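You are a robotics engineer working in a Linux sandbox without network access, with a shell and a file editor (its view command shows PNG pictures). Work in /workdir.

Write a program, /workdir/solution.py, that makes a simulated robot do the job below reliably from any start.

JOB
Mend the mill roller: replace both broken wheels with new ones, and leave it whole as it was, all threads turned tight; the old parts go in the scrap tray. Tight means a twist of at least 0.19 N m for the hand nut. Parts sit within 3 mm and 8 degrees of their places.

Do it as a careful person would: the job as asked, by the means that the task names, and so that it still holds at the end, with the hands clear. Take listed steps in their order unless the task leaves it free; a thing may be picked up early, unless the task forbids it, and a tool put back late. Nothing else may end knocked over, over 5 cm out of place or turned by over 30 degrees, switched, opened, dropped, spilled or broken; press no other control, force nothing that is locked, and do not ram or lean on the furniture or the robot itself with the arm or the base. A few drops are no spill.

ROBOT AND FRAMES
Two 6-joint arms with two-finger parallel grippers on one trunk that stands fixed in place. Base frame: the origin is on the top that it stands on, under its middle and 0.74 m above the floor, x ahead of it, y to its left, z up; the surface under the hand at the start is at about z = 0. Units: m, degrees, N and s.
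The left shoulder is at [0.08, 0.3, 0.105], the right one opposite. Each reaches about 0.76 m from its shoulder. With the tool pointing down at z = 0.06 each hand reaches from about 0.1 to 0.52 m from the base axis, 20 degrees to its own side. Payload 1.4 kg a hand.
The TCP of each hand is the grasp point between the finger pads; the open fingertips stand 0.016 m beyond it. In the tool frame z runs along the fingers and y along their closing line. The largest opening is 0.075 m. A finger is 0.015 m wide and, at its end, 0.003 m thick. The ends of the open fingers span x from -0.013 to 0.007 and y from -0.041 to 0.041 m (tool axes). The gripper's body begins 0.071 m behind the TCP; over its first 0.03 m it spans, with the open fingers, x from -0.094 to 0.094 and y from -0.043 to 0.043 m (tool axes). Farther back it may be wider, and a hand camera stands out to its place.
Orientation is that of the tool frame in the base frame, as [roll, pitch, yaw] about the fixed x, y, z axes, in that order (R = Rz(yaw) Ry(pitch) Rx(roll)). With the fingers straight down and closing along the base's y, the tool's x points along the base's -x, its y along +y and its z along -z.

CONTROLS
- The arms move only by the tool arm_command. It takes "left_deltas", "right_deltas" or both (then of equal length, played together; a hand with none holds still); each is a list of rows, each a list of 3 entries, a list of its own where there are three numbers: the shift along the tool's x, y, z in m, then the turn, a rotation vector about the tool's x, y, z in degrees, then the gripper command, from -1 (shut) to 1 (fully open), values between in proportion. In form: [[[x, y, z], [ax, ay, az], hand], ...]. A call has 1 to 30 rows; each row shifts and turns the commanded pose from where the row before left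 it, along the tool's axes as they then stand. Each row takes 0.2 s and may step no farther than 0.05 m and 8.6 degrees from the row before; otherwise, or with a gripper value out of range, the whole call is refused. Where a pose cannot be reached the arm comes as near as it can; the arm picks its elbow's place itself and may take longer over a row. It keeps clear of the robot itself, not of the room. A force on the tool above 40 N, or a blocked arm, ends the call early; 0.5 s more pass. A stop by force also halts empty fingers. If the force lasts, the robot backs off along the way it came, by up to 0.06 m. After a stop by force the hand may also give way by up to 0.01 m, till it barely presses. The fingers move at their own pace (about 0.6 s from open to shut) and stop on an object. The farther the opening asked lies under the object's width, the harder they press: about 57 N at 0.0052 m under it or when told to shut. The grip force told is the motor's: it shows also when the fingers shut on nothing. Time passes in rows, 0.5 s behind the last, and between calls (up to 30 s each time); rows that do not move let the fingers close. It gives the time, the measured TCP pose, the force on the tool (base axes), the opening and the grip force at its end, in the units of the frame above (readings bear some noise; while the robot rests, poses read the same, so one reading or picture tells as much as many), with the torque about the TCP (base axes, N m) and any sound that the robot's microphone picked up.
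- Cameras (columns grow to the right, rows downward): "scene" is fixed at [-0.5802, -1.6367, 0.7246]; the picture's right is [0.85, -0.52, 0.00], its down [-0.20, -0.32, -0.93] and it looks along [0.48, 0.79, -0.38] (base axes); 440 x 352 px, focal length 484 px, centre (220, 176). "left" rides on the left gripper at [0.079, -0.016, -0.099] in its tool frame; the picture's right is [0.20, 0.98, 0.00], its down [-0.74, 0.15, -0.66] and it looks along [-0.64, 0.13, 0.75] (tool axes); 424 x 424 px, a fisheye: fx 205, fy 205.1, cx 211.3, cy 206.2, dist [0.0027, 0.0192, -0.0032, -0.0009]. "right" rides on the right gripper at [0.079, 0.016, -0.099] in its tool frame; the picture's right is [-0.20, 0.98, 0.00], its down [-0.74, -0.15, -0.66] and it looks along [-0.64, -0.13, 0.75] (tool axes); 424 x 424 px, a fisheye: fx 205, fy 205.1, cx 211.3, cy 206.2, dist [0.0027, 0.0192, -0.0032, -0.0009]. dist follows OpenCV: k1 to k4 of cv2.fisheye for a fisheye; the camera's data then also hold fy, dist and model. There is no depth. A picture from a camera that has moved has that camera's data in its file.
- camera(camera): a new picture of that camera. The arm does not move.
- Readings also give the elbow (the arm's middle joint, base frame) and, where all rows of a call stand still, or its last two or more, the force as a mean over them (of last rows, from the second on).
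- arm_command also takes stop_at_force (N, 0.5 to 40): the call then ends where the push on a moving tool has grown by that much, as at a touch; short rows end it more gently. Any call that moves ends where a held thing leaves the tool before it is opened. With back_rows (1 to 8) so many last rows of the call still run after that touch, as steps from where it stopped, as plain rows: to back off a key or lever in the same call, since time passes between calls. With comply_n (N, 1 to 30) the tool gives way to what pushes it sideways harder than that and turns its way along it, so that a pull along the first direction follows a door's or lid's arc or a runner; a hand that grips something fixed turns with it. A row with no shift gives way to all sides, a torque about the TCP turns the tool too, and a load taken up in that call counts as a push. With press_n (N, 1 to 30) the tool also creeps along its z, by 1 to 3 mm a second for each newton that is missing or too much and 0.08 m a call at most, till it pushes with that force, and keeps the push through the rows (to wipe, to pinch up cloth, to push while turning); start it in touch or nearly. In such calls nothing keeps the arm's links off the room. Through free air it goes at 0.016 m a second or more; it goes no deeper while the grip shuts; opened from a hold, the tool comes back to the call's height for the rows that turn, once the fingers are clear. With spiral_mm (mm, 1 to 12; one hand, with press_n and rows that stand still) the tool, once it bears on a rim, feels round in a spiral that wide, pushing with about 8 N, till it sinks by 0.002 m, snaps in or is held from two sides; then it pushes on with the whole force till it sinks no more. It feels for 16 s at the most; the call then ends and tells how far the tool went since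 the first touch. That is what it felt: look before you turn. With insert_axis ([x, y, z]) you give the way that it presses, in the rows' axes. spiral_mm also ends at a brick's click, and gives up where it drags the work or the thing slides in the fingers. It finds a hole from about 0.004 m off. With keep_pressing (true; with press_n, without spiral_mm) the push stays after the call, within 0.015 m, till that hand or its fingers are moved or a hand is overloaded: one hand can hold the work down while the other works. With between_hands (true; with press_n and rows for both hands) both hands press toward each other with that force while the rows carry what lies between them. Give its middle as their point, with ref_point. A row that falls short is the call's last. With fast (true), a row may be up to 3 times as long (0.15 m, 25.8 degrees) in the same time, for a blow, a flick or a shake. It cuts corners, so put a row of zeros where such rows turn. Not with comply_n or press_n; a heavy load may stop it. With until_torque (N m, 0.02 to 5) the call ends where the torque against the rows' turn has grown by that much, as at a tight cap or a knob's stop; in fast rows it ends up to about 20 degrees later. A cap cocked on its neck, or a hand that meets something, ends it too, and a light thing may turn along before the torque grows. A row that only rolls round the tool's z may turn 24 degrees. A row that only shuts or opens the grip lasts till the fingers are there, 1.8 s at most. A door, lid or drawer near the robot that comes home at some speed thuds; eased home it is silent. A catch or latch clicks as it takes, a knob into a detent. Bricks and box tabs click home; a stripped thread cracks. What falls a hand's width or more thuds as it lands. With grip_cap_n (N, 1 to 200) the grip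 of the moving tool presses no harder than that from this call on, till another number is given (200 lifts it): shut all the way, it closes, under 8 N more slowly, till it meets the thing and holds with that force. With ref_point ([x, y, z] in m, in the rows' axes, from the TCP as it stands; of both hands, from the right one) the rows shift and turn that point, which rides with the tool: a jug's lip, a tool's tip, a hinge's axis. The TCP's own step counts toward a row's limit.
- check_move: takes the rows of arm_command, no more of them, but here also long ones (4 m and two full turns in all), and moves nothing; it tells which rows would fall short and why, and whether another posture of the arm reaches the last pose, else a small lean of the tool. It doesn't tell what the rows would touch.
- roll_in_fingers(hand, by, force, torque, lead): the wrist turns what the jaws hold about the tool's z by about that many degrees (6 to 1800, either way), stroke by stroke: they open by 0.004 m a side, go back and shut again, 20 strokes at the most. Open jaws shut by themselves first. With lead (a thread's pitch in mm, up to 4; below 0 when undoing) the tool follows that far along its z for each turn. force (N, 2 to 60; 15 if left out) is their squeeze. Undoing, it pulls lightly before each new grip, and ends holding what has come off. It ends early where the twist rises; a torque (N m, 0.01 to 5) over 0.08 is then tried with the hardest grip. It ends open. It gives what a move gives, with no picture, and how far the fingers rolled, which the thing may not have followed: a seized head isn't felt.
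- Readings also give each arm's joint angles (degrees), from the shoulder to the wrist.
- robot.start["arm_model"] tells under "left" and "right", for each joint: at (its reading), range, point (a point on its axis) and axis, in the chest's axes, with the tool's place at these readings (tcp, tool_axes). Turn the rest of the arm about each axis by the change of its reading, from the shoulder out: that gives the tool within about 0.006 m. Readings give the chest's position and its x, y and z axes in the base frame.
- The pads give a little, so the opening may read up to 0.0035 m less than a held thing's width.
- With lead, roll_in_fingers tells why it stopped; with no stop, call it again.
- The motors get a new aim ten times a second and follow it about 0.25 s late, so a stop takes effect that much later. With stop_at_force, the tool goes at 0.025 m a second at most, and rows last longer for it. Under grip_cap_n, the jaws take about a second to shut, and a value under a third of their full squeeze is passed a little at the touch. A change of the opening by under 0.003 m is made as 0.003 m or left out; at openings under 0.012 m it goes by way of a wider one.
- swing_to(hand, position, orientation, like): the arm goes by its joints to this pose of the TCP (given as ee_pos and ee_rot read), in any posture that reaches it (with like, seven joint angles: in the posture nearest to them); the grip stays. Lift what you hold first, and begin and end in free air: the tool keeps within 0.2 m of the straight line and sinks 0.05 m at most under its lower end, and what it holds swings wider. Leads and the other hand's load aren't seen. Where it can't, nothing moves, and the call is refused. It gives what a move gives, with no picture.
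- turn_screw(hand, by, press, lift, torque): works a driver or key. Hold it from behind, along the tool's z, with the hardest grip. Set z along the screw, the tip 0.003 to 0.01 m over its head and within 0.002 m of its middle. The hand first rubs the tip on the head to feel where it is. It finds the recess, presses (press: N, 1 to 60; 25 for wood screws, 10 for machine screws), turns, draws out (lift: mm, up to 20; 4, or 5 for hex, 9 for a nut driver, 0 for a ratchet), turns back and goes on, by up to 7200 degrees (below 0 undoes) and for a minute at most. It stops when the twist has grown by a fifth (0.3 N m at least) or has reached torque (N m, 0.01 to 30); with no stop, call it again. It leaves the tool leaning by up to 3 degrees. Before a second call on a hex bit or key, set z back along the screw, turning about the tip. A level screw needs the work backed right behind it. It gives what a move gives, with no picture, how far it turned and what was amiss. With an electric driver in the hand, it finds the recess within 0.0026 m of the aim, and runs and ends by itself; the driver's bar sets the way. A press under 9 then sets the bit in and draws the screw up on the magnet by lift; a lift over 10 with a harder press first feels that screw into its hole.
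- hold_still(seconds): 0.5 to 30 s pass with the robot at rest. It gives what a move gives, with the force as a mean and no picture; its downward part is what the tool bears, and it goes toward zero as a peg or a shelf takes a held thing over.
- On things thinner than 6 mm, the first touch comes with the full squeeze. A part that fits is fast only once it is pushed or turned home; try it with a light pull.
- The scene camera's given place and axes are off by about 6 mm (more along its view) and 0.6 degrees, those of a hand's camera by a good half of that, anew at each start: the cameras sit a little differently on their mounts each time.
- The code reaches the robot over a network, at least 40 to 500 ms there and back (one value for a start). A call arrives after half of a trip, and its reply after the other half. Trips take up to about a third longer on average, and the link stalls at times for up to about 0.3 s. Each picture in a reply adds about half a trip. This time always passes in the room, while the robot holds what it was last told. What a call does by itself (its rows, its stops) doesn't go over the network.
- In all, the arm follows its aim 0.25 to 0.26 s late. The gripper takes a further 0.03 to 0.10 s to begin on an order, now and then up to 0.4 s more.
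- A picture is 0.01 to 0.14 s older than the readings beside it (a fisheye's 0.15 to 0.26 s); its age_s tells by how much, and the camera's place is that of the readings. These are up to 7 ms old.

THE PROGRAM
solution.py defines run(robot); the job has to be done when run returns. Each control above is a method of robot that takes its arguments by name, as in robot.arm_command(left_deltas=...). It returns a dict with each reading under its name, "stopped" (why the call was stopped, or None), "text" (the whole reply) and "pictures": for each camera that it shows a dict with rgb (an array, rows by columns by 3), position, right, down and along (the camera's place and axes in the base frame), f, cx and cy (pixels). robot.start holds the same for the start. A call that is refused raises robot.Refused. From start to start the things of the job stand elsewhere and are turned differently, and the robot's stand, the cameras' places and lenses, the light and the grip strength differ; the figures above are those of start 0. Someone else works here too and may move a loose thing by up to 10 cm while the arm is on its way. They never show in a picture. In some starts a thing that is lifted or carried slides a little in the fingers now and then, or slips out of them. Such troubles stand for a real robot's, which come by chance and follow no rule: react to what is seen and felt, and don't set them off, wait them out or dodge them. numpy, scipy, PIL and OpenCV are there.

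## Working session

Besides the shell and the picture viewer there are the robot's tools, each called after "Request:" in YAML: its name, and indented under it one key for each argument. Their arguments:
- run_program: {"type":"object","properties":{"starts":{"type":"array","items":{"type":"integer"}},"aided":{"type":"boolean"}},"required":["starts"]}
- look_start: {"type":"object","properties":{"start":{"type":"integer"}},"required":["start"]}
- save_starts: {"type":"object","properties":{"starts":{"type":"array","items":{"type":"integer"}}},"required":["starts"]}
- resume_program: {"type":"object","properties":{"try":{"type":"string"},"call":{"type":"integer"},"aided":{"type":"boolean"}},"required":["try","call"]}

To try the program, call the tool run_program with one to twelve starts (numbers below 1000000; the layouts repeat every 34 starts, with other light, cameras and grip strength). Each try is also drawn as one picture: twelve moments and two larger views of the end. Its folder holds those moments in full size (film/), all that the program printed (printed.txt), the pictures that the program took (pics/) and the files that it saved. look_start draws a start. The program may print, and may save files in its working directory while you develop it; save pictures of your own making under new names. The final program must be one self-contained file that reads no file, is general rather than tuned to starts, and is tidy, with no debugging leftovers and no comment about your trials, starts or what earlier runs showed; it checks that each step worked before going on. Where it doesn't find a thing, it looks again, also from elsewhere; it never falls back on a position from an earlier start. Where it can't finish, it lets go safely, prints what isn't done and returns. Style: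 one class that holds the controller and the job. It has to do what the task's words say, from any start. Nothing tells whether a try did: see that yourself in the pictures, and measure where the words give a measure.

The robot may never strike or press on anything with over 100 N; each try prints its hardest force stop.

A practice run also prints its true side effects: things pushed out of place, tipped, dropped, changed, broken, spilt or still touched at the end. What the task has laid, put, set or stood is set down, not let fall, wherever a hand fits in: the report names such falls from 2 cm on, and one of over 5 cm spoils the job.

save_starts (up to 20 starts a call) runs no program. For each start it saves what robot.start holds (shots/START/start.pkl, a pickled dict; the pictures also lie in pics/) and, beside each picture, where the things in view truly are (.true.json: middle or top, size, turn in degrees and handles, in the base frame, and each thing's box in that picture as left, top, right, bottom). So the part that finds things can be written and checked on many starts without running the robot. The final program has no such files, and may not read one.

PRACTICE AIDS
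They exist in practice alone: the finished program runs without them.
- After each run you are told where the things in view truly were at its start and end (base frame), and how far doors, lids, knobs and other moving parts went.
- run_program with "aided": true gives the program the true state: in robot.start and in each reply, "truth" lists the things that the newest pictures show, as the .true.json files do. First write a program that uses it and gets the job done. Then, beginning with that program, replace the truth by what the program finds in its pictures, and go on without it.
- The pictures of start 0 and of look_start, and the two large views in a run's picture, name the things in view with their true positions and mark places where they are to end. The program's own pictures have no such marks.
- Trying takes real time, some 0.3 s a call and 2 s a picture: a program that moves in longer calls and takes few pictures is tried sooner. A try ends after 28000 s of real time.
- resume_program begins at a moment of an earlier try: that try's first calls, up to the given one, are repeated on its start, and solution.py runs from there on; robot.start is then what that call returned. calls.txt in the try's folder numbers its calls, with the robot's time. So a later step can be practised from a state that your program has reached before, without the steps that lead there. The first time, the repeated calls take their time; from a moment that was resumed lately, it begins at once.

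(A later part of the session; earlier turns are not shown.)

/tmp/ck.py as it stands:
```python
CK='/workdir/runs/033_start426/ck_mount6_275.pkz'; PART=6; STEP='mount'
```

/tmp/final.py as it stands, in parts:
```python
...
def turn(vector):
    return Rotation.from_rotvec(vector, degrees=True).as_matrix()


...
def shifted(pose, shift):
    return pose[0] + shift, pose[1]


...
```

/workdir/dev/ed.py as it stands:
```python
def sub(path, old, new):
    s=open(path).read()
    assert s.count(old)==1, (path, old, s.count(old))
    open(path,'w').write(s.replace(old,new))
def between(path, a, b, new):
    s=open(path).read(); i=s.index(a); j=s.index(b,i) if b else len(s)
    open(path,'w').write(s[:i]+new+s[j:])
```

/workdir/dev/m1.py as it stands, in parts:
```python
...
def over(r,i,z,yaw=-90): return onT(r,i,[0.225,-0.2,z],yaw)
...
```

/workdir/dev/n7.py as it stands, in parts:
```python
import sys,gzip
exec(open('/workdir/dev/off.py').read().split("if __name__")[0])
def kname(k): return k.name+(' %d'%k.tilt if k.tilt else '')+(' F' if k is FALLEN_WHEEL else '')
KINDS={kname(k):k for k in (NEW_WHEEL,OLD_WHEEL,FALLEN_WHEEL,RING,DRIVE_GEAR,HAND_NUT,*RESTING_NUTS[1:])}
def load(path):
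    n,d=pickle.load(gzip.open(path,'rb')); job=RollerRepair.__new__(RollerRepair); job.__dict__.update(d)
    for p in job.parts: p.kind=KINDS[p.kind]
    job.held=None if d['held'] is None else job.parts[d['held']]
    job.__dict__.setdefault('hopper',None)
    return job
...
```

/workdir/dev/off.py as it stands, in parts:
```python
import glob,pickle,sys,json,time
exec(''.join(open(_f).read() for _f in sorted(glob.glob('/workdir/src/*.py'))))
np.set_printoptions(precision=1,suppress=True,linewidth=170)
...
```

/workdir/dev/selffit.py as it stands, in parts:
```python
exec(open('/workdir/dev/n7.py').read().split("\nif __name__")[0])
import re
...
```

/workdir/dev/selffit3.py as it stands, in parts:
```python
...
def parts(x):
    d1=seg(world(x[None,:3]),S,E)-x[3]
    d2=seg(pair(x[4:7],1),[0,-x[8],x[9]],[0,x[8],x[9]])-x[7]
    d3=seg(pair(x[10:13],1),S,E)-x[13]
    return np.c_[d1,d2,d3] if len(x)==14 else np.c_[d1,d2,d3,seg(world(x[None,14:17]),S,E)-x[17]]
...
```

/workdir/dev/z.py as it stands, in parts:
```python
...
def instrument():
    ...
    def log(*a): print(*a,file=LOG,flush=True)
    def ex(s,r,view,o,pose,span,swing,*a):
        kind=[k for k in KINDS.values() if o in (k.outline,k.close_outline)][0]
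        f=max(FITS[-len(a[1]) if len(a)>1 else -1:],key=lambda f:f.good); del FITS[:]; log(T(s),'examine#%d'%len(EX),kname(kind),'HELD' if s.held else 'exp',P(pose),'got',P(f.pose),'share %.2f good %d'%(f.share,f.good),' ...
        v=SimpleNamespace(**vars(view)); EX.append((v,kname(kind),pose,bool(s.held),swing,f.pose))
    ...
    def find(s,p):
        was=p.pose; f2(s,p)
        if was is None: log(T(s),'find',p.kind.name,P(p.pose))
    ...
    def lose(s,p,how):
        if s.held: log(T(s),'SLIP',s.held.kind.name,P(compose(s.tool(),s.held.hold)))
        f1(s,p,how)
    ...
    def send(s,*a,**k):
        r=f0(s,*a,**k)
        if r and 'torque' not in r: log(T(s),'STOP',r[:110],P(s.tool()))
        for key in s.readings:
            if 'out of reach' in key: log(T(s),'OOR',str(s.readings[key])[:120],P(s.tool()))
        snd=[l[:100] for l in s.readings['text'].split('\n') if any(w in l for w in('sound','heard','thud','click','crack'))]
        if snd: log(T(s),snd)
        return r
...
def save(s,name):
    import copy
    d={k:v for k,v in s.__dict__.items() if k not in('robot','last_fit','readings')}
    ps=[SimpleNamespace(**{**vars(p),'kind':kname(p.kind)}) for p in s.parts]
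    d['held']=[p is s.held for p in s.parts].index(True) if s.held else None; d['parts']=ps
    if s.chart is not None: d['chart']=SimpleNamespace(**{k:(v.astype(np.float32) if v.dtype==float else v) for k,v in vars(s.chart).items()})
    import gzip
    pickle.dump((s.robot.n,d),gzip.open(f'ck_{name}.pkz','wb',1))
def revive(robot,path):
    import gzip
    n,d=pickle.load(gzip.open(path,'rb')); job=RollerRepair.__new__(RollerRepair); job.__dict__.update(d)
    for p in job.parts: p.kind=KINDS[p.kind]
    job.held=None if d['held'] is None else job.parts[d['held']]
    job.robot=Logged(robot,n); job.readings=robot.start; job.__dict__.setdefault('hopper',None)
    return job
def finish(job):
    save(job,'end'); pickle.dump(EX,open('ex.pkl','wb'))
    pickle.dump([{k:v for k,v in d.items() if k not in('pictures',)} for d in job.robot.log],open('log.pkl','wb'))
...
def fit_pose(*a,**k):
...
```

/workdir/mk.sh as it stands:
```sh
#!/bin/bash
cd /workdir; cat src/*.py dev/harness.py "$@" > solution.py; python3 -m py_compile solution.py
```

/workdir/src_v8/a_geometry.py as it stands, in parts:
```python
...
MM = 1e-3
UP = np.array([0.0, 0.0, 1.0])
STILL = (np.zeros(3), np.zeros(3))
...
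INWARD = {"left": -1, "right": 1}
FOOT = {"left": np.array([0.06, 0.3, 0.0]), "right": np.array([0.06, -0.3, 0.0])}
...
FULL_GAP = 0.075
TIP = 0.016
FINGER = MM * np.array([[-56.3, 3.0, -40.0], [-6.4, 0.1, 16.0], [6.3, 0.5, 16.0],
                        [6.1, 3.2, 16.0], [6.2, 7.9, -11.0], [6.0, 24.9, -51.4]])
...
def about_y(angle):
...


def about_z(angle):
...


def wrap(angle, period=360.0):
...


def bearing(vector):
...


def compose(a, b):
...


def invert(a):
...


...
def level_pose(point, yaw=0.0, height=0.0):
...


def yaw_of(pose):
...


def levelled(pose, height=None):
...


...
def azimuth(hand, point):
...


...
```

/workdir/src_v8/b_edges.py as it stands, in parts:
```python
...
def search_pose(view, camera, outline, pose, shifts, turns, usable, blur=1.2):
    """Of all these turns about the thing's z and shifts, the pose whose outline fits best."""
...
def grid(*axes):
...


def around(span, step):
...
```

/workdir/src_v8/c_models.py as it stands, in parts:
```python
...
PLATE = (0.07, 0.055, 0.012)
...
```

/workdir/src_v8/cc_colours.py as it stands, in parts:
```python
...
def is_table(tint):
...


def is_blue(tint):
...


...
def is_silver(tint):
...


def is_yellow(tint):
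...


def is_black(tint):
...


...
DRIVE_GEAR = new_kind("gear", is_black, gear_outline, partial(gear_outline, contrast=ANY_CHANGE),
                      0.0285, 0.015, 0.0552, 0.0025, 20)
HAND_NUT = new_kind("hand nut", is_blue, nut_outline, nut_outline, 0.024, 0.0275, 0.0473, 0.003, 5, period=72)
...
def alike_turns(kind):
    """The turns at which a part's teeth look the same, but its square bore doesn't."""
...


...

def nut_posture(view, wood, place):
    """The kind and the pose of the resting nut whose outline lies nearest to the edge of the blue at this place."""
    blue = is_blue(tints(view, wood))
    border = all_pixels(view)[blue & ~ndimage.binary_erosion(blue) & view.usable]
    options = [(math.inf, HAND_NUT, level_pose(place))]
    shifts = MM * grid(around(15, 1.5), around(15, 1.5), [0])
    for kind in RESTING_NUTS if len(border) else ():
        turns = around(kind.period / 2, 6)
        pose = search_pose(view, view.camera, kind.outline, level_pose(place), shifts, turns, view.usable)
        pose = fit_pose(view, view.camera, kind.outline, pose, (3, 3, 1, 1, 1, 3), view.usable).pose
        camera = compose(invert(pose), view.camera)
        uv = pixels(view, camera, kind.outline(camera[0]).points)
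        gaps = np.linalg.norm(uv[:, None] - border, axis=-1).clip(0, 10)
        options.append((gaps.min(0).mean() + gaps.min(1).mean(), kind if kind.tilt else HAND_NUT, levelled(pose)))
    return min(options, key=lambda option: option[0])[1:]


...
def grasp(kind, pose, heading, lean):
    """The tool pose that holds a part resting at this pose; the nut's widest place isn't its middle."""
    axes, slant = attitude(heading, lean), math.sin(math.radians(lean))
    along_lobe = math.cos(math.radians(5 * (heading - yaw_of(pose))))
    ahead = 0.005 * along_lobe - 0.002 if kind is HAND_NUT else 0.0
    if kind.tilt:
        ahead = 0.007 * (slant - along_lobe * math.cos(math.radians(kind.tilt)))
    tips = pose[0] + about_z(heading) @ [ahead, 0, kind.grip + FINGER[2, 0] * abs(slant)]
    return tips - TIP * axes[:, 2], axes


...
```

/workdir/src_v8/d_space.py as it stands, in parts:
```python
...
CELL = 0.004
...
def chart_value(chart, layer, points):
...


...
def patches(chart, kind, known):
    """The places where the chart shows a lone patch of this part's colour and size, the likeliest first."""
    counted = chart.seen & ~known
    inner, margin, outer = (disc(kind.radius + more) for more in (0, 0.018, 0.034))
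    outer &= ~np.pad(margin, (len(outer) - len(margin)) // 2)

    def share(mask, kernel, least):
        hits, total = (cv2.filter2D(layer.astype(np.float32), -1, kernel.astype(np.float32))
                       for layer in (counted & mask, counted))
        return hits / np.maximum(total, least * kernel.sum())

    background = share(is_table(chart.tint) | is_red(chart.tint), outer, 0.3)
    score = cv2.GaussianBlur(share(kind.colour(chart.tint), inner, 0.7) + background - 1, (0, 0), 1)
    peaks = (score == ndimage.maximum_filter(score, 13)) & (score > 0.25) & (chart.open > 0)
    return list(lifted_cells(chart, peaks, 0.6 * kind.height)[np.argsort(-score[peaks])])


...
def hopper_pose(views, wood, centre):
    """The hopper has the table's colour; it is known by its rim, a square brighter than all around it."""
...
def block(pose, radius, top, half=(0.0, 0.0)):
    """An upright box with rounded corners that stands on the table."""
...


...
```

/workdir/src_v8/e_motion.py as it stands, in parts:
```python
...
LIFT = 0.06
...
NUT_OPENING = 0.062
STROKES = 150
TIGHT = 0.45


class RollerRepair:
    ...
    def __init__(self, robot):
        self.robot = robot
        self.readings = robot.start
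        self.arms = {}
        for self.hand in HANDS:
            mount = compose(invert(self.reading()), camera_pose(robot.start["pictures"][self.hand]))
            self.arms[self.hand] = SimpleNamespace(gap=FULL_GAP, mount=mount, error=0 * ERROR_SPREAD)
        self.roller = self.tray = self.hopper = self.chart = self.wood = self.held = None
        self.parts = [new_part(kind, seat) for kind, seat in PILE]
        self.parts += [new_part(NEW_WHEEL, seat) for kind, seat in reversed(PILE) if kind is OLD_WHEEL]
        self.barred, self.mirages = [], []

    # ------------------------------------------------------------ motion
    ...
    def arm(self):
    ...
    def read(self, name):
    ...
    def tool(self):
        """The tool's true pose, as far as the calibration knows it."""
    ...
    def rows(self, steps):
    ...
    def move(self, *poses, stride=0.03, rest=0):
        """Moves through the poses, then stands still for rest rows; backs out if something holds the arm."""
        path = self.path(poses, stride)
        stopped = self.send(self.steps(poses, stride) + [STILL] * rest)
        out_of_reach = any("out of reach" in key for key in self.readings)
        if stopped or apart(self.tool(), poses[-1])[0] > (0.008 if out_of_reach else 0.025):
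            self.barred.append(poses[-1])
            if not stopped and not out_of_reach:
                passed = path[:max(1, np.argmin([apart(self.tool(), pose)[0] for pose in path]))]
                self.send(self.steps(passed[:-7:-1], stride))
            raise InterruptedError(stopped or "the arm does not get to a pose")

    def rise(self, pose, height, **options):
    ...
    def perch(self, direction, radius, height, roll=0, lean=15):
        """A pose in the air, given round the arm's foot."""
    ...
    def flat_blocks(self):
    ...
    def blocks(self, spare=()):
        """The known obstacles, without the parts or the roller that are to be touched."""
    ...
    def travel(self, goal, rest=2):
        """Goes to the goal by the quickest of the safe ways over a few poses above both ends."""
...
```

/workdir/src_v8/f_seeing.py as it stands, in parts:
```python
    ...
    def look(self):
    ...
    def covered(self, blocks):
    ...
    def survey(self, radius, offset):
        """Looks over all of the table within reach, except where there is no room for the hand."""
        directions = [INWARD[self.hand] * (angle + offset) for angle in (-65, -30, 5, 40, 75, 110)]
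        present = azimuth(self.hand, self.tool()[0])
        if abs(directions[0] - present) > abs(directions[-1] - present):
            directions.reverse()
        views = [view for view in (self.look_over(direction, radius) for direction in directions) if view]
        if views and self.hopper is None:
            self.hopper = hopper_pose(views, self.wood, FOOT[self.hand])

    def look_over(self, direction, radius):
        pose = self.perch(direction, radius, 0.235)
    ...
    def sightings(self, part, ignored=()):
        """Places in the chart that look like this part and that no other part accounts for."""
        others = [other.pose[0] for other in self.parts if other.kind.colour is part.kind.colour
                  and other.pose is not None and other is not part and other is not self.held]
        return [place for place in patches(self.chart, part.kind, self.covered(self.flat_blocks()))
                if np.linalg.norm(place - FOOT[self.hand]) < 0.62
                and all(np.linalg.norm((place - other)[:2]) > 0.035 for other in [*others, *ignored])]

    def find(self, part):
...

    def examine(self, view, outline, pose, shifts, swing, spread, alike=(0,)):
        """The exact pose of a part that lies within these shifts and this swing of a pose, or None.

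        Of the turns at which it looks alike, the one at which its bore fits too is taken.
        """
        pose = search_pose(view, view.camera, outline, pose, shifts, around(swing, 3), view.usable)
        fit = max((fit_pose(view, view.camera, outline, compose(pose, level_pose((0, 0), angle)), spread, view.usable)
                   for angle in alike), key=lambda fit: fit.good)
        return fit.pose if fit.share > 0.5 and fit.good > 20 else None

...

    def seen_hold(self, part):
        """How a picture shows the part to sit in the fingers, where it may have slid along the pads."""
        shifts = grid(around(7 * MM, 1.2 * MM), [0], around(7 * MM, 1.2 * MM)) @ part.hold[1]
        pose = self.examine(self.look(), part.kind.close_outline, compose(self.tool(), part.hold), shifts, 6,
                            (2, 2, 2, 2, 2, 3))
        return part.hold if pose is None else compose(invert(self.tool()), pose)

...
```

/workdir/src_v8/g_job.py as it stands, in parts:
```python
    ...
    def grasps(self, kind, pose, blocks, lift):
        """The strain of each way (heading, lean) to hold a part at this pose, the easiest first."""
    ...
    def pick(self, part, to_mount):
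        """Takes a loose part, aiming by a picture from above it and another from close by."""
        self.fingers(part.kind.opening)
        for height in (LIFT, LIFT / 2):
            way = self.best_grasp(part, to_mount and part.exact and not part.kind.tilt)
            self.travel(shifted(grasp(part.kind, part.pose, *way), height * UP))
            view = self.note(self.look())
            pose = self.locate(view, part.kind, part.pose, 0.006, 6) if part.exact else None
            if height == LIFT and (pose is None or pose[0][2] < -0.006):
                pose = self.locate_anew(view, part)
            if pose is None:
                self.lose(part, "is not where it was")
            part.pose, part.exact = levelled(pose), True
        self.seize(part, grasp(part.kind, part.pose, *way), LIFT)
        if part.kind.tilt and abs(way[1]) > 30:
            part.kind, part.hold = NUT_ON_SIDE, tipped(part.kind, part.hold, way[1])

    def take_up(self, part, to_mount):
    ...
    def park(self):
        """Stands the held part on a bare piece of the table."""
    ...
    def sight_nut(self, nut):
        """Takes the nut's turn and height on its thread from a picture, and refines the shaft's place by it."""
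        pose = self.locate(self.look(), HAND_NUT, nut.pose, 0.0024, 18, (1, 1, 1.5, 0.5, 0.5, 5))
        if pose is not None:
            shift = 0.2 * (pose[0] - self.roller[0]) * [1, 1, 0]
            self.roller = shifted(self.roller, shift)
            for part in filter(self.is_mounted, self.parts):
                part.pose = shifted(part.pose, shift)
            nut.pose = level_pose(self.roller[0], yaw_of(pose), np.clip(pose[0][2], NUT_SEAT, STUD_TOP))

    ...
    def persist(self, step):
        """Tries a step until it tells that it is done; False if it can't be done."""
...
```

```bash
cd /workdir && cat > /tmp/c1.py <<'E'
exec(open('/workdir/dev/n7.py').read().split("\nif __name__")[0])
job=load(sys.argv[1]); c=job.chart
def im(a): return np.ascontiguousarray(a.transpose(1,0,2)[::-1])
t=c.tint; rgb=np.exp(np.dstack([t[...,0]+0.1+t[...,2],t[...,2],t[...,1]-0.4+t[...,2]]))*170; rgb=(rgb.clip(0,255)*c.seen[...,None]).astype(np.uint8)
cl=np.zeros_like(rgb); cl[c.seen&is_table(t)]=(120,100,60); cl[c.seen&is_black(t)]=(255,0,255); cl[c.seen&is_silver(t)]=(255,255,255); cl[c.open==0]//=2; cl[c.open==0,2]+=100
out=np.hstack([im(rgb),im(cl)]); out=cv2.resize(out,None,fx=2,fy=2,interpolation=cv2.INTER_NEAREST)
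for p in patches(c,DRIVE_GEAR,job.covered(job.flat_blocks())):
    print(p/MM, chart_value(c,c.open,p)); i=(p-c.cells[0,0])[:2]/CELL; cv2.circle(out,(int(2*i[0]),int(2*(len(t)-i[1]))),12,(0,255,0),1)
cv2.imwrite('/workdir/pics/m.png',out[...,::-1])
pl=job.covered([block(job.roller,-0.006,PLATE[2],PLATE[:2])])&~job.covered([block(job.roller,0.045,0.02)])&c.seen
print('plate',np.percentile(t[pl],[5,50,95],axis=0).round(2).tolist())
E
python3 /tmp/c1.py runs/037_start493/ck_mount1_401.pkz
```

```text
[-39.8 568.6   9. ] 0.008
[-51.4 692.6   9. ] 0.0Traceback (most recent call last):
  File "/tmp/c1.py", line 11, in <module>
    print('plate',np.percentile(t[pl],[5,50,95],axis=0).round(2).tolist())
                  ~~~~~~~~~~~~~^^^^^^^^^^^^^^^^^^^^^^^^
    return _quantile_unchecked(
        a, q, axis, out, overwrite_input, method, keepdims, weights)
    return _ureduce(a,
                    func=_quantile_ureduce_func,
    ...<5 lines>...
                    overwrite_input=overwrite_input,
                    method=method)
    r = func(a, **kwargs)
    result = _quantile(arr,
                       quantiles=q,
    ...<2 lines>...
                       out=out,
                       weights=wgt)
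    slices_having_nans = np.isnan(arr[-1, ...])
                                  ~~~^^^^^^^^^
IndexError: index -1 is out of bounds for axis 0 with size 0
```

View /workdir/pics/m.png

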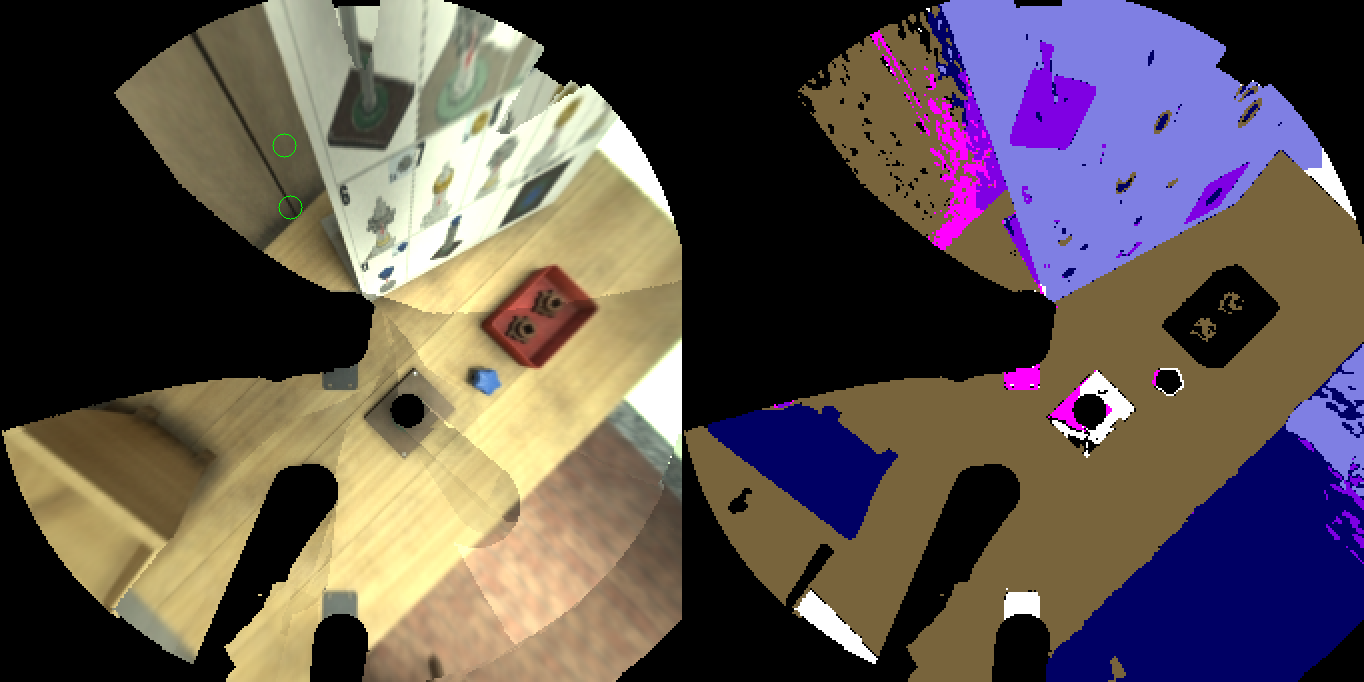

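```bash
cd /workdir && cat dev/ed.py && cat src/cd_calibration.py && grep -n "levelled\|LEANS" src/*.py
```

```text
def sub(path, old, new):
    s=open(path).read()
    assert s.count(old)==1, (path, old, s.count(old))
    open(path,'w').write(s.replace(old,new))
def between(path, a, b, new):
    s=open(path).read(); i=s.index(a); j=s.index(b,i) if b else len(s)
    open(path,'w').write(s[:i]+new+s[j:])


# ---------------------------------------------------------------- calibration

def seated_nuts(view, error):
    """Yields the poses of knobs that are seen at the height of the roller's hand nut."""
    camera, usable = true_camera(view, error), open_mask(view, error)
    blue = usable & is_blue(tints(view, wood_colour([view], error)))
    for contour in cv2.findContours(blue.astype(np.uint8), cv2.RETR_EXTERNAL, cv2.CHAIN_APPROX_NONE)[0]:
        rim = on_level(view, camera, contour[:, 0], NUT_SEAT + 0.022)
        middle, radius = cv2.minEnclosingCircle((rim[:, :2] / MM).astype(np.float32))
        if 16 < radius < 45 and len(rim) > 40:
            for height in (0, -0.02, 0.02):
                start = on_level(view, camera, pixels(view, camera, np.r_[MM * np.array(middle), NUT_SEAT + 0.022]),
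                                 NUT_SEAT + 0.022 + height)
                pose = search_pose(view, camera, nut_outline, level_pose(start, 0, NUT_SEAT + height),
                                   MM * grid(around(9, 1.5), around(9, 1.5), around(7, 7)), around(36, 6), usable)
                fit = fit_pose(view, camera, nut_outline, pose, [5, 5, 10, 2, 2, 5], usable)
                if fit.share > 0.6 and fit.good > 25:
                    yield fit.pose
                    break


def mount_error(views):
    """How the camera truly sits, from the open fingers, which stand alike in all the views."""
    view = SimpleNamespace(**{**vars(views[0]), "rgb": np.median([view.rgb for view in views], axis=0)})
    shifts = MM * grid(around(9, 1), around(9, 1), around(18, 3))
    seen = search_pose(view, view.mount, finger_outline, level_pose((0, 0)), shifts, [0], lens_mask(view))
    sight = (view, lambda x: true_mount(view, x), finger_outline, lens_mask(view))
    error = 0 * ERROR_SPREAD
    error[11:14] = -seen[0] / MM
    return fit_edges([sight], error, ERROR_SPREAD, (3, 2, 2), 0 * error).x, sight


def calibration(views):
    """The arm's errors and the poses of the roller and its nut, or None if the views don't bear them out."""
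    error, finger_sight = mount_error(views)
    nut = next(seated_nuts(views[0], error), None)
    if nut is None:
        return None
    masks = [open_mask(view, error) for view in views]
    shifts = MM * grid(around(24, 4), around(24, 4), around(12, 12))
    stand = search_pose(views[0], true_camera(views[0], error), stand_outline, level_pose(nut[0]), shifts,
                        around(88, 4), masks[0], blur=2)

    def stand_at(x):
        return nudged(levelled(stand, 0.0), np.r_[x[21:24], 0, 0, x[24]])

    def nut_at(x):
        return compose(stand_at(x), (MM * x[25:28] + NUT_SEAT * UP, about_z(x[28])))

    def sights(place, outline, count):
        return [(view, lambda x, view=view: compose(invert(place(x)), true_camera(view, x)), outline, mask)
                for view, mask in zip(views[:count], masks)]

    x = np.r_[error, 0, 0, stand[0][2] / MM, np.zeros(5)]
    offset = compose(invert(nut_at(x)), nut)
    x[25:] = *(offset[0] / MM), yaw_of(offset)
    prior = np.r_[np.zeros(28), x[28]]
    spread = np.r_[ERROR_SPREAD, 50, 50, 0.1, 10, 0.1, 0.1, 0.1, 10]
    for count, reaches in ((1, (6, 5, 3)), (4, (8, 6, 4)), (len(views), (8, 5, 3, 2))):
        fit = fit_edges([finger_sight, *sights(stand_at, stand_outline, count), *sights(nut_at, nut_outline, count)],
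                        x, spread, reaches, prior)
        x = fit.x
    if min(fit.shares.get(tag, 0) for tag in ("plate", "flange", "nut")) < 0.6:
        return None
    return x[:21], levelled(stand_at(x), 0.0), levelled(nut_at(x), NUT_SEAT)
src/a_geometry.py:102:def levelled(pose, height=None):
src/cc_colours.py:89:LEANS = range(-15, 45, 5)
src/cc_colours.py:118:        options.append((gaps.min(0).mean() + gaps.min(1).mean(), kind if kind.tilt else HAND_NUT, levelled(pose)))
src/cc_colours.py:132:    return [(((lean - 15) / 8) ** 2, heading, lean) for heading in first + around(108, step) for lean in LEANS]
src/cd_calibration.py:47:        return nudged(levelled(stand, 0.0), np.r_[x[21:24], 0, 0, x[24]])
src/cd_calibration.py:67:    return x[:21], levelled(stand_at(x), 0.0), levelled(nut_at(x), NUT_SEAT)
src/f_seeing.py:77:            part.pose = nut if part.kind is HAND_NUT else levelled(self.roller, part.seat)
src/f_seeing.py:170:        pose = self.examine(view, kind.close_outline, levelled(self.roller, part.seat), shifts, kind.period / 2,
src/f_seeing.py:173:            return levelled(self.roller, part.seat)
src/f_seeing.py:174:        return pose and levelled(pose)
src/g_job.py:86:            part.pose, part.exact = levelled(pose), True
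src/g_job.py:102:        part.pose, part.exact = levelled(compose(self.tool(), part.hold), height), not part.kind.tilt
src/g_job.py:217:                    part.pose = levelled(self.roller, part.seat)
src/g_job.py:238:        for lean in LEANS[LEANS.index(10):]:
```

```bash
cd /workdir && cat > /tmp/e1.py <<'E'
exec(open('/workdir/dev/ed.py').read())
S='/workdir/src/'
# resting poses and tilted grasps
sub(S+'cc_colours.py','''def nut_posture(view, wood, place):
    """The kind and the pose of the resting nut whose outline lies nearest to the edge of the blue at this place."""
''','''def resting_poses(kind, place, roller):
    """How a part may lie at about this place: by the roller also on the plate, or leaning on the plate's edge."""
    x, y, _ = compose(invert(roller), level_pose(place))[0]
    beyond = np.abs([x, y]) - PLATE[:2]
    if beyond.max() > kind.radius + 0.012:
        return [level_pose(place)]
    outward = roller[1][:, :2] @ (np.sign([x, y]) * (beyond.clip(0) + 1e-6 * (beyond == beyond.max())))
    slope = PLATE[2] / (kind.radius + np.clip(beyond.max(), 0, kind.radius))
    leaning = about_z(bearing(outward)) @ about_y(math.degrees(math.asin(slope)))
    return [level_pose(place), level_pose(place, 0, PLATE[2]), (place * [1, 1, 0] + slope * kind.radius * UP, leaning)]


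def nut_posture(view, wood, place):
    """The kind and the pose of the resting nut whose outline lies nearest to the edge of the blue at this place."""
''')
sub(S+'cc_colours.py','''    tips = pose[0] + about_z(heading) @ [ahead, 0, kind.grip + FINGER[2, 0] * abs(slant)]
    return tips - TIP * axes[:, 2], axes
''','''    tips = about_z(heading) @ [ahead, 0, kind.grip + FINGER[2, 0] * abs(slant)]
    return compose((pose[0], pose[1] @ about_z(-yaw_of(pose))), (tips - TIP * axes[:, 2], axes))
''')
sub(S+'cc_colours.py','LEANS = range(-15, 45, 5)','LEANS = range(-35, 45, 5)')
# seeing
between(S+'f_seeing.py','    def examine(','    def seen_hold(','''    def examine(self, view, outline, poses, shifts, swing, spread, alike=(0,)):
        """The exact pose of a part that lies within these shifts and this swing of one of the poses, or None.

        Of the turns at which it looks alike, the one at which its bore fits too is taken.
        """
        poses = [search_pose(view, view.camera, outline, pose, shifts, around(swing, 3), view.usable) for pose in poses]
        fit = max((fit_pose(view, view.camera, outline, compose(pose, level_pose((0, 0), angle)), spread, view.usable)
                   for pose in poses for angle in alike), key=lambda fit: fit.good)
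        return fit.pose if fit.share > 0.5 and fit.good > 20 else None

    def locate(self, view, kind, poses, span, swing, spread=(3, 3, 3, 1, 1, 3)):
        """The exact pose of a part that lies near one of these poses, or None."""
        shifts = grid(around(span, 1.2 * MM), around(span, 1.2 * MM), [0])
        return self.examine(view, kind.outline, poses, shifts, swing, spread, alike_turns(kind))

    def locate_anew(self, view, part):
        """The exact pose of a loose part whose place is known only roughly, or None; the nut may have fallen over."""
        places = [place for place in self.sightings(part) if np.linalg.norm(place - part.pose[0]) < 0.04]
        place, turned = (places or part.pose)[0], np.eye(3)
        if part.kind.colour is is_blue:
            part.kind, (place, turned) = nut_posture(view, self.wood, place)
        poses = [(position, axes @ about_z(-yaw_of((position, axes))) @ turned)
                 for position, axes in resting_poses(part.kind, place, self.roller)]
        return self.locate(view, part.kind, poses, 0.015, 6 if part.kind.tilt else part.kind.period / 2)

''')
sub(S+'f_seeing.py','''        pose = self.examine(self.look(), part.kind.close_outline, compose(self.tool(), part.hold), shifts, 6,
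''','''        pose = self.examine(self.look(), part.kind.close_outline, [compose(self.tool(), part.hold)], shifts, 6,
''')
sub(S+'f_seeing.py','''kind.close_outline, levelled(self.roller, part.seat), shifts, kind.period / 2,''','''kind.close_outline, [levelled(self.roller, part.seat)], shifts, kind.period / 2,''')
sub(S+'g_job.py','self.locate(view, part.kind, part.pose, 0.006, 6)','self.locate(view, part.kind, [part.pose], 0.006, 6)')
sub(S+'g_job.py','self.locate(self.look(), HAND_NUT, nut.pose, 0.0024','self.locate(self.look(), HAND_NUT, [nut.pose], 0.0024')
sub(S+'g_job.py','''            part.pose, part.exact = levelled(pose), True
''','''            part.pose, part.exact = levelled(pose) if pose[1][2, 2] > 0.99 else pose, True
''')
sub(S+'f_seeing.py','''            self.hopper = hopper_pose(views, self.wood, FOOT[self.hand])
''','''            self.hopper = hopper_pose(views, self.wood, FOOT[self.hand])
        self.look_over(azimuth(self.hand, self.roller[0]), np.linalg.norm(self.roller[0] - FOOT[self.hand]) + 0.08)
''')
sub(S+'f_seeing.py','''"""Looks over all of the table within reach, except where there is no room for the hand."""''','''"""Looks over all of the table within reach where there is room for the hand, and behind the roller."""''')
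sub(S+'f_seeing.py','''                if np.linalg.norm(place - FOOT[self.hand]) < 0.62
''','''                if np.linalg.norm(place - FOOT[self.hand]) < 0.62
                and -85 < INWARD[self.hand] * azimuth(self.hand, place) < 140
''')
sub(S+'f_seeing.py','''"""Places in the chart that look like this part and that no other part accounts for."""''','''"""Places before and beside the arm that look like this part and that no other part accounts for."""''')
sub(S+'d_space.py','''    counted = chart.seen & ~known
''','''    counted = chart.seen & (~known | is_blue(chart.tint) | is_yellow(chart.tint))
''')
# knocks
sub(S+'e_motion.py','''            if not stopped and not out_of_reach:
                passed''','''            self.knocks += bool(stopped)
            if stopped or not out_of_reach:
                passed''')
sub(S+'e_motion.py','''            raise InterruptedError(stopped or "the arm does not get to a pose")
''','''            if stopped and self.knocks >= KNOCKS:
                raise RuntimeError("the arm keeps meeting something")
            raise InterruptedError(stopped or "the arm does not get to a pose")
''')
sub(S+'e_motion.py','''        self.barred, self.mirages = [], []
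''','''        self.barred, self.mirages, self.knocks = [], [], 0
''')
sub(S+'e_motion.py','''STROKES = 150
''','''STROKES = 150
KNOCKS = 4
''')
# dev
sub('/workdir/dev/z.py',"def ex(s,r,view,o,pose,span,swing,*a):\n","def ex(s,r,view,o,poses,span,swing,*a):\n        pose=poses[0]\n")
sub('/workdir/dev/z.py',"FITS[-len(a[1]) if len(a)>1 else -1:]","FITS[-len(poses)*(len(a[1]) if len(a)>1 else 1):]")
sub('/workdir/dev/z.py',"job.__dict__.setdefault('hopper',None)","job.__dict__.setdefault('hopper',None); job.__dict__.setdefault('knocks',0)")
E
python3 /tmp/e1.py && cat > /tmp/g1.py <<'E'
exec(open('/workdir/dev/n7.py').read().split("\nif __name__")[0])
for ck in sys.argv[1:]:
  job=load(ck); part=job.parts[1]; job.held=None; job.barred=[]
  for i,p in enumerate(job.parts):
      if i in (2,4,6,7): p.pose=levelled(job.roller,p.seat)
  az=azimuth(job.hand,job.roller[0]); print(ck,job.hand,np.linalg.norm(job.roller[0]-FOOT[job.hand]),yaw_of(job.roller)-az)
  for dist in (0.058,0.068,0.08,0.095):
    row=[]
    for ang in range(0,360,45):
        place=job.roller[0]+about_z(az+ang)@[dist,0,0]
        x,y,_=compose(invert(job.roller),level_pose(place))[0]; b=(np.abs([x,y])-PLATE[:2]).max()
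        R=resting_poses(DRIVE_GEAR,place,job.roller); part.pose=R[1] if b<0 else R[2] if b<0.028 else R[0]
        s,h,l=job.grasps(part.kind,part.pose,job.blocks([part]),LIFT)[0]
        row.append('%s%5.0f r%4.0f l%3d'%('P' if b<0 else 'L' if b<0.028 else 'T',min(s,9999),wrap(h-azimuth(job.hand,place)),l))
    print(dist,' | '.join(row),flush=True)
E
time python3 /tmp/g1.py runs/037_start493/ck_mount1_382.pkz $(ls runs/037_start494/ck_mount1_*.pkz | head -1)
```

```text
runs/037_start493/ck_mount1_382.pkz left 0.19273103765663382 90.90342146571479
0.058 L    8 r  19 l  5 | P   30 r  60 l-20 | P   18 r -91 l 30 | P   22 r -83 l 30 | L 2296 r  73 l  5 | P   12 r  43 l 30 | P   19 r  81 l 30 | P   26 r -16 l-20
0.068 L    8 r  55 l 10 | P   25 r  59 l-15 | P   17 r -93 l 25 | P   21 r -92 l 30 | L 1109 r  85 l-35 | P   14 r  52 l 25 | P   18 r  77 l 30 | P   18 r  -9 l-15
0.08 L    7 r -53 l 10 | L    4 r -30 l 15 | L    3 r  14 l 15 | L   35 r  50 l-20 | L  105 r  73 l-35 | L   42 r -19 l-30 | L    3 r -13 l 15 | L    4 r  32 l 15
0.095 T    9 r  28 l -5 | L    4 r  46 l 10 | L    4 r   5 l 15 | L   24 r  45 l-15 | T 2159 r  64 l-15 | L   27 r  11 l-15 | L    4 r  -3 l 15 | L    2 r   3 l 10
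runs/037_start494/ck_mount1_392.pkz right 0.19235585281895262 58.70722149096558
0.058 P   30 r -26 l-20 | P   29 r  18 l-20 | P   16 r -96 l 30 | L   12 r -28 l 10 | P 2096 r -50 l 40 | P   19 r  56 l 30 | P   42 r  63 l 40 | L   10 r  15 l  5
0.068 L    5 r  41 l 10 | P   23 r   5 l-15 | P   13 r -93 l 30 | L   17 r -50 l 10 | L 2220 r  71 l-35 | P   19 r  53 l 25 | P   38 r  66 l 35 | L    8 r  22 l  5
0.08 L    5 r  47 l 10 | L    2 r -14 l 15 | P   10 r -96 l 25 | L   19 r -36 l 15 | L 2190 r -73 l-35 | L   14 r  45 l 10 | P   31 r   9 l-15 | L    9 r  24 l 10
0.095 L    3 r -31 l  5 | L    4 r -22 l 15 | L    3 r  -4 l 15 | T   29 r -54 l 20 | L 1111 r -61 l-35 | L   19 r  57 l 10 | L   31 r  25 l  5 | T   11 r  19 l  0
real	0m45.108s
user	0m45.199s
sys	0m0.041s
```

```bash
cd /workdir && cat > /tmp/e2.py <<'E'
exec(open('/workdir/dev/ed.py').read())
S='/workdir/src/'
between(S+'cc_colours.py','def resting_poses(','def nut_posture(','''def resting_poses(kind, pose, roller):
    """How a part may lie at about this pose: by the roller, it may also lean on the plate's edge or lie on the plate."""
    local = compose(invert(roller), pose)[0][:2]
    beyond, side = max(zip(np.abs(local) - PLATE[:2], (0, 1)))
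    slope = PLATE[2] / (kind.radius + np.clip(beyond, 0, kind.radius))
    tilt = turn(math.degrees(math.asin(slope)) * np.cross(UP, np.sign(local[side]) * roller[1][:, side]))
    leaning, on_plate = (pose[0] + slope * kind.radius * UP, tilt @ pose[1]), shifted(pose, PLATE[2] * UP)
    return [pose] + [leaning] * int(beyond < kind.radius + 0.008) + [on_plate] * int(beyond < 0.015)


''')
between(S+'f_seeing.py','        place, turned = (places','        return self.locate(view, part.kind, poses','''        pose = level_pose((places or part.pose)[0])
        if part.kind.colour is is_blue:
            part.kind, pose = nut_posture(view, self.wood, pose[0])
        poses = resting_poses(part.kind, levelled(pose, 0.0), self.roller)
''')
E
python3 /tmp/e2.py; cat src/*.py > /tmp/final.py; python3 dev/lint.py /tmp/final.py; printf "CK='/workdir/runs/037_start493/ck_mount1_382.pkz'; PART=1; STEP='mount'\n" > /tmp/ck.py && ./mk.sh dev/z.py /tmp/ck.py dev/r2.py
```

```text
unused: ['__init__']
dups: []
unused in finger_outline {'eye'}
unused in broken_wheel_outline {'eye'}
1834 lines; long: [(691, 121)]
[]
```

Request:
resume_program:
  try: "037_start493"
  call: 382

```text
start 493: the program ran to its end; ended at 823 s after 67 calls; force stops 0; side effects: none; picture: runs/038_start493/film.png
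truly, at the start (base frame, m): crusher wheel middle [0.194, 0.159, 0.034], turned 45.0 degrees; crusher wheel middle [0.194, 0.159, 0.061], turned 45.0 degrees; crusher wheel middle [0.169, -0.071, 0.009], turned -46.0 degrees; crusher wheel middle [0.277, 0.035, 0.009], turned 134.0 degrees; drive gear middle [0.194, 0.159, 0.141], turned 45.0 degrees; hand nut middle [0.196, 0.158, 0.163], turned 45.0 degrees; broken wheel middle [0.194, 0.159, 0.088], turned 45.0 degrees; broken wheel middle [0.194, 0.159, 0.115], turned 45.0 degrees; scrap top [0.431, 0.346, 0.004], turned 45.0 degrees; scrap tray middle [0.431, 0.346, 0.015], turned 45.0 degrees; leaflet middle [0.247, 0.558, 0.133], turned 29.0 degrees
truly, at the end (base frame, m): crusher wheel middle [0.195, 0.159, 0.035], turned 45.0 degrees; crusher wheel middle [0.195, 0.159, 0.061], turned 45.0 degrees; crusher wheel middle [0.194, 0.159, 0.088], turned -45.0 degrees; crusher wheel middle [0.195, 0.159, 0.115], turned 135.0 degrees; spacer middle [0.195, 0.159, 0.128], turned 46.0 degrees; drive gear middle [0.246, 0.114, 0.016], turned 71.0 degrees; hand nut middle [0.332, 0.225, 0.014], turned 3.0 degrees; broken wheel middle [0.41, 0.323, 0.013], turned 109.0 degrees; broken wheel middle [0.46, 0.373, 0.013], turned 116.0 degrees; scrap top [0.431, 0.346, 0.004], turned 45.0 degrees; scrap tray middle [0.431, 0.346, 0.015], turned 45.0 degrees; leaflet middle [0.247, 0.558, 0.133], turned 29.0 degrees
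Giving up: a gear was not found
False True
```

```bash
cd /workdir && cut -c1-170 runs/038_start493/trace.txt; python3 /tmp/c1.py runs/038_start493/ck_end.pkz 2>/dev/null; python3 -c "
from PIL import Image
import glob
fs=sorted(glob.glob('runs/038_start493/pics/*_left.png'))
print(len(fs))
im=Image.open('pics/m.png'); W=Image.new('RGB',(1364,682+424)); W.paste(im,(0,0))
for i,k in enumerate((-1,-8,-9)): W.paste(Image.open(fs[k]),(424*i,682))
W.save('pics/m.png')"
```

```text
 382  687s == mount gear 1
 385  690s examine#0 gear exp (193.8 161.3 133.0|44.9 t0.0) got (191.4 160.4 132.6|124.8 t3.9) share 0.46 good 44 REJECT
 385  690s on shaft gear None
 402  721s survey tray (433.1 346.4 0.0|45.0 t0.0)
 417  761s survey tray (432.3 345.5 0.0|45.0 t0.0)
 432  789s survey tray (432.2 345.7 0.0|45.0 t0.0)
 447  820s survey tray (432.9 346.5 0.0|45.0 t0.0)
[-361.8  242.7    9. ] 0.072111025
[-58.7 550.5   9. ] 0.0
[-520.9  254.4    9. ] 0.06462198
[-458.8  254.4    9. ] 0.064124875
[-85.9 507.8   9. ] 0.03959798
[-590.7  254.4    9. ] 0.11320777
[-144.6  439.6    9. ] 0.13023056
29
```

View /workdir/pics/m.png

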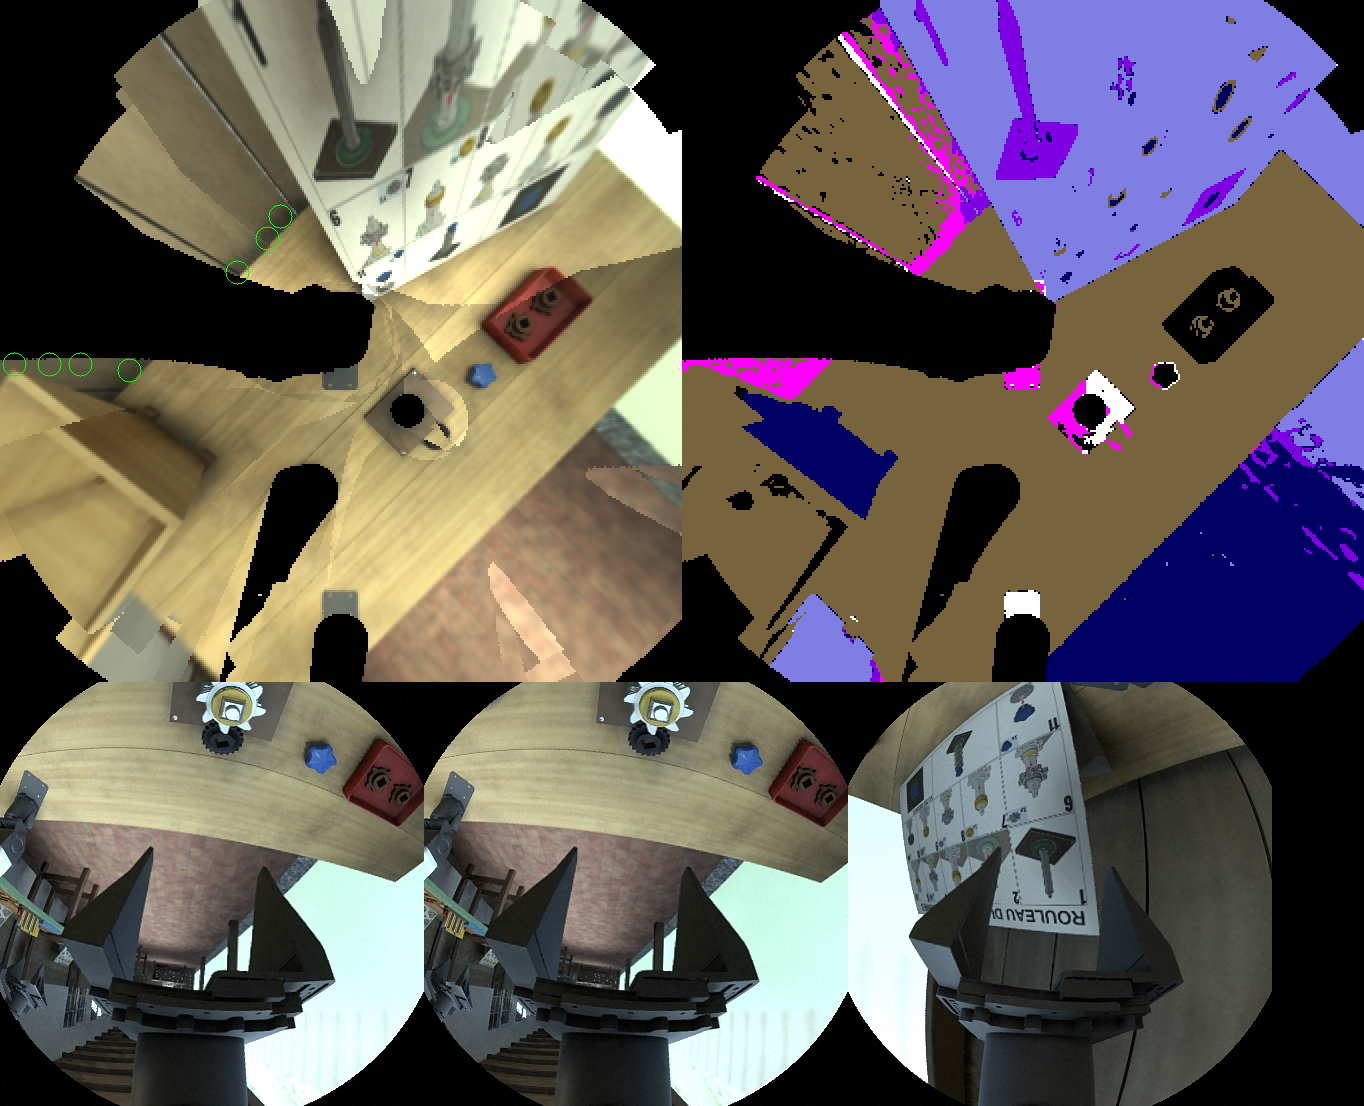

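```bash
cd /workdir && sed -i 's/FOOT\[self.hand\]) + 0.08)$/FOOT[self.hand]) + 0.13)/' src/f_seeing.py && grep -n "+ 0.13)" src/f_seeing.py && python3 - <<'E'
exec(open('/workdir/dev/ed.py').read())
sub('/workdir/src/cc_colours.py','"""How a part may lie at about this pose: by the roller, it may also lean on the plate\'s edge or lie on the plate."""','"""How a part may lie at about this pose: by the roller, it may also lean on the plate or lie on it."""')
E
./mk.sh dev/z.py /tmp/ck.py dev/r2.py
```

```text
93:        self.look_over(azimuth(self.hand, self.roller[0]), np.linalg.norm(self.roller[0] - FOOT[self.hand]) + 0.13)
```

Request:
resume_program:
  try: "037_start493"
  call: 382

```text
start 493: the program ran to its end; ended at 694 s after 5 calls; force stops 0; side effects: none; picture: runs/039_start493/film.png
truly, at the start (base frame, m): crusher wheel middle [0.194, 0.159, 0.034], turned 45.0 degrees; crusher wheel middle [0.194, 0.159, 0.061], turned 45.0 degrees; crusher wheel middle [0.169, -0.071, 0.009], turned -46.0 degrees; crusher wheel middle [0.277, 0.035, 0.009], turned 134.0 degrees; drive gear middle [0.194, 0.159, 0.141], turned 45.0 degrees; hand nut middle [0.196, 0.158, 0.163], turned 45.0 degrees; broken wheel middle [0.194, 0.159, 0.088], turned 45.0 degrees; broken wheel middle [0.194, 0.159, 0.115], turned 45.0 degrees; scrap top [0.431, 0.346, 0.004], turned 45.0 degrees; scrap tray middle [0.431, 0.346, 0.015], turned 45.0 degrees; leaflet middle [0.247, 0.558, 0.133], turned 29.0 degrees
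truly, at the end (base frame, m): crusher wheel middle [0.195, 0.159, 0.034], turned 45.0 degrees; crusher wheel middle [0.195, 0.159, 0.061], turned 45.0 degrees; crusher wheel middle [0.194, 0.159, 0.088], turned -45.0 degrees; crusher wheel middle [0.194, 0.159, 0.115], turned 135.0 degrees; drive gear middle [0.195, 0.159, 0.141], turned 45.0 degrees; hand nut middle [0.332, 0.225, 0.014], turned 3.0 degrees; broken wheel middle [0.41, 0.323, 0.013], turned 109.0 degrees; broken wheel middle [0.46, 0.373, 0.013], turned 116.0 degrees; scrap top [0.431, 0.346, 0.004], turned 45.0 degrees; scrap tray middle [0.431, 0.346, 0.015], turned 45.0 degrees; leaflet middle [0.247, 0.558, 0.133], turned 29.0 degrees
True True
```

Request:
resume_program:
  try: "037_start493"
  call: 384

```text
start 493: the program ran to its end; ended at 697 s after 5 calls; force stops 0; side effects: none; picture: runs/040_start493/film.png
truly, at the start (base frame, m): crusher wheel middle [0.194, 0.159, 0.034], turned 45.0 degrees; crusher wheel middle [0.194, 0.159, 0.061], turned 45.0 degrees; crusher wheel middle [0.169, -0.071, 0.009], turned -46.0 degrees; crusher wheel middle [0.277, 0.035, 0.009], turned 134.0 degrees; drive gear middle [0.194, 0.159, 0.141], turned 45.0 degrees; hand nut middle [0.196, 0.158, 0.163], turned 45.0 degrees; broken wheel middle [0.194, 0.159, 0.088], turned 45.0 degrees; broken wheel middle [0.194, 0.159, 0.115], turned 45.0 degrees; scrap top [0.431, 0.346, 0.004], turned 45.0 degrees; scrap tray middle [0.431, 0.346, 0.015], turned 45.0 degrees; leaflet middle [0.247, 0.558, 0.133], turned 29.0 degrees
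truly, at the end (base frame, m): crusher wheel middle [0.195, 0.159, 0.034], turned 45.0 degrees; crusher wheel middle [0.195, 0.159, 0.061], turned 45.0 degrees; crusher wheel middle [0.194, 0.159, 0.088], turned -45.0 degrees; crusher wheel middle [0.194, 0.159, 0.115], turned 135.0 degrees; drive gear middle [0.195, 0.159, 0.141], turned 45.0 degrees; hand nut middle [0.332, 0.225, 0.014], turned 3.0 degrees; broken wheel middle [0.41, 0.323, 0.013], turned 109.0 degrees; broken wheel middle [0.46, 0.373, 0.013], turned 116.0 degrees; scrap top [0.431, 0.346, 0.004], turned 45.0 degrees; scrap tray middle [0.431, 0.346, 0.015], turned 45.0 degrees; leaflet middle [0.247, 0.558, 0.133], turned 29.0 degrees
True True
```

```bash
cd /workdir && cut -c1-170 runs/040_start493/trace.txt; tail -12 runs/040_start493/calls.txt; sed -n 378,388p runs/037_start493/calls.txt; sed -n 378,388p runs/038_start493/calls.txt; ls runs/038_start493/pics | head -5; ls runs/040_start493/pics
```

```text
 382  690s == mount gear 1
 385  693s examine#0 gear exp (193.8 161.3 133.0|44.9 t0.0) got (192.7 160.7 135.3|44.3 t2.6) share 0.74 good 70 
 385  693s on shaft gear (193.8 161.3 133.0|44.9 t0.0)
 385  693s find gear (193.8 161.3 133.0|44.9 t0.0)
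378 678.6 s arm_command
379 679.7 s arm_command
380 681.2 s arm_command
381 683.3 s arm_command
382 687.6 s arm_command
383 689.0 s arm_command
384 690.5 s arm_command
385 691.7 s arm_command
386 693.3 s arm_command
387 693.5 s camera
388 695.0 s arm_command
389 696.8 s arm_command
378 678.6 s arm_command
379 679.7 s arm_command
380 681.2 s arm_command
381 683.3 s arm_command
382 687.1 s arm_command
383 688.7 s arm_command
384 690.3 s arm_command
385 690.4 s camera
386 692.4 s arm_command
387 692.6 s camera
388 696.6 s arm_command
378 678.6 s arm_command
379 679.7 s arm_command
380 681.2 s arm_command
381 683.3 s arm_command
382 687.1 s arm_command
383 688.7 s arm_command
384 690.3 s arm_command
385 690.4 s camera
386 692.4 s arm_command
387 692.6 s camera
388 696.6 s arm_command
435_left.json
435_left.png
437_left.json
437_left.png
439_left.json
438_left.json
438_left.png
```

```bash
cd /workdir && cat > dev/drop.py <<'E'
def run(robot):
    job=revive(robot,CK); part=job.parts[PART]; az=azimuth(job.hand,job.roller[0])
    def fetch():
        job.find(part)
        if not job.held: job.take_up(part, False)
        if part.kind.tilt: job.park(); return False
        return True
    try:
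        for k,(ang,dist) in enumerate(SPOTS+[(None,None)]):
            if not job.persist(fetch): print('FAILED to fetch',k-1); break
            if ang is None: break
            place=job.roller[0]+about_z(az+ang)@[dist,0,0]
            job.travel(job.perch(azimuth(job.hand,place),np.linalg.norm(place-FOOT[job.hand]),0.22))
            job.send([STILL]*2); job.arm.gap=FULL_GAP
            job.robot.arm_command(**{f'{job.hand}_deltas':job.rows([STILL]*8)})
            print('DROP',k,ang,dist,file=LOG,flush=True); print('drop',k,ang,dist,'call',job.robot.n)
            try: job.lose(part,'dropped')
            except InterruptedError: pass
            job.mirages=[]; job.barred=[]; job.knocks=0
            save(job,'drop%d_%d'%(k,job.robot.n))
        job.persist(job.withdraw)
    except Exception: print(traceback.format_exc()[-900:])
    finally: finish(job)
E
printf "CK='/workdir/runs/037_start493/ck_mount1_370.pkz'; PART=1; SPOTS=[(0,0.07),(-45,0.06),(90,0.075),(0,0.035),(-90,0.05),(-120,0.08),(45,0.04),(-30,0.025),(120,0.06),(-60,0.09)]\n" > /tmp/ck.py && ./mk.sh dev/z.py /tmp/ck.py dev/drop.py
```

```text
(no output)
```

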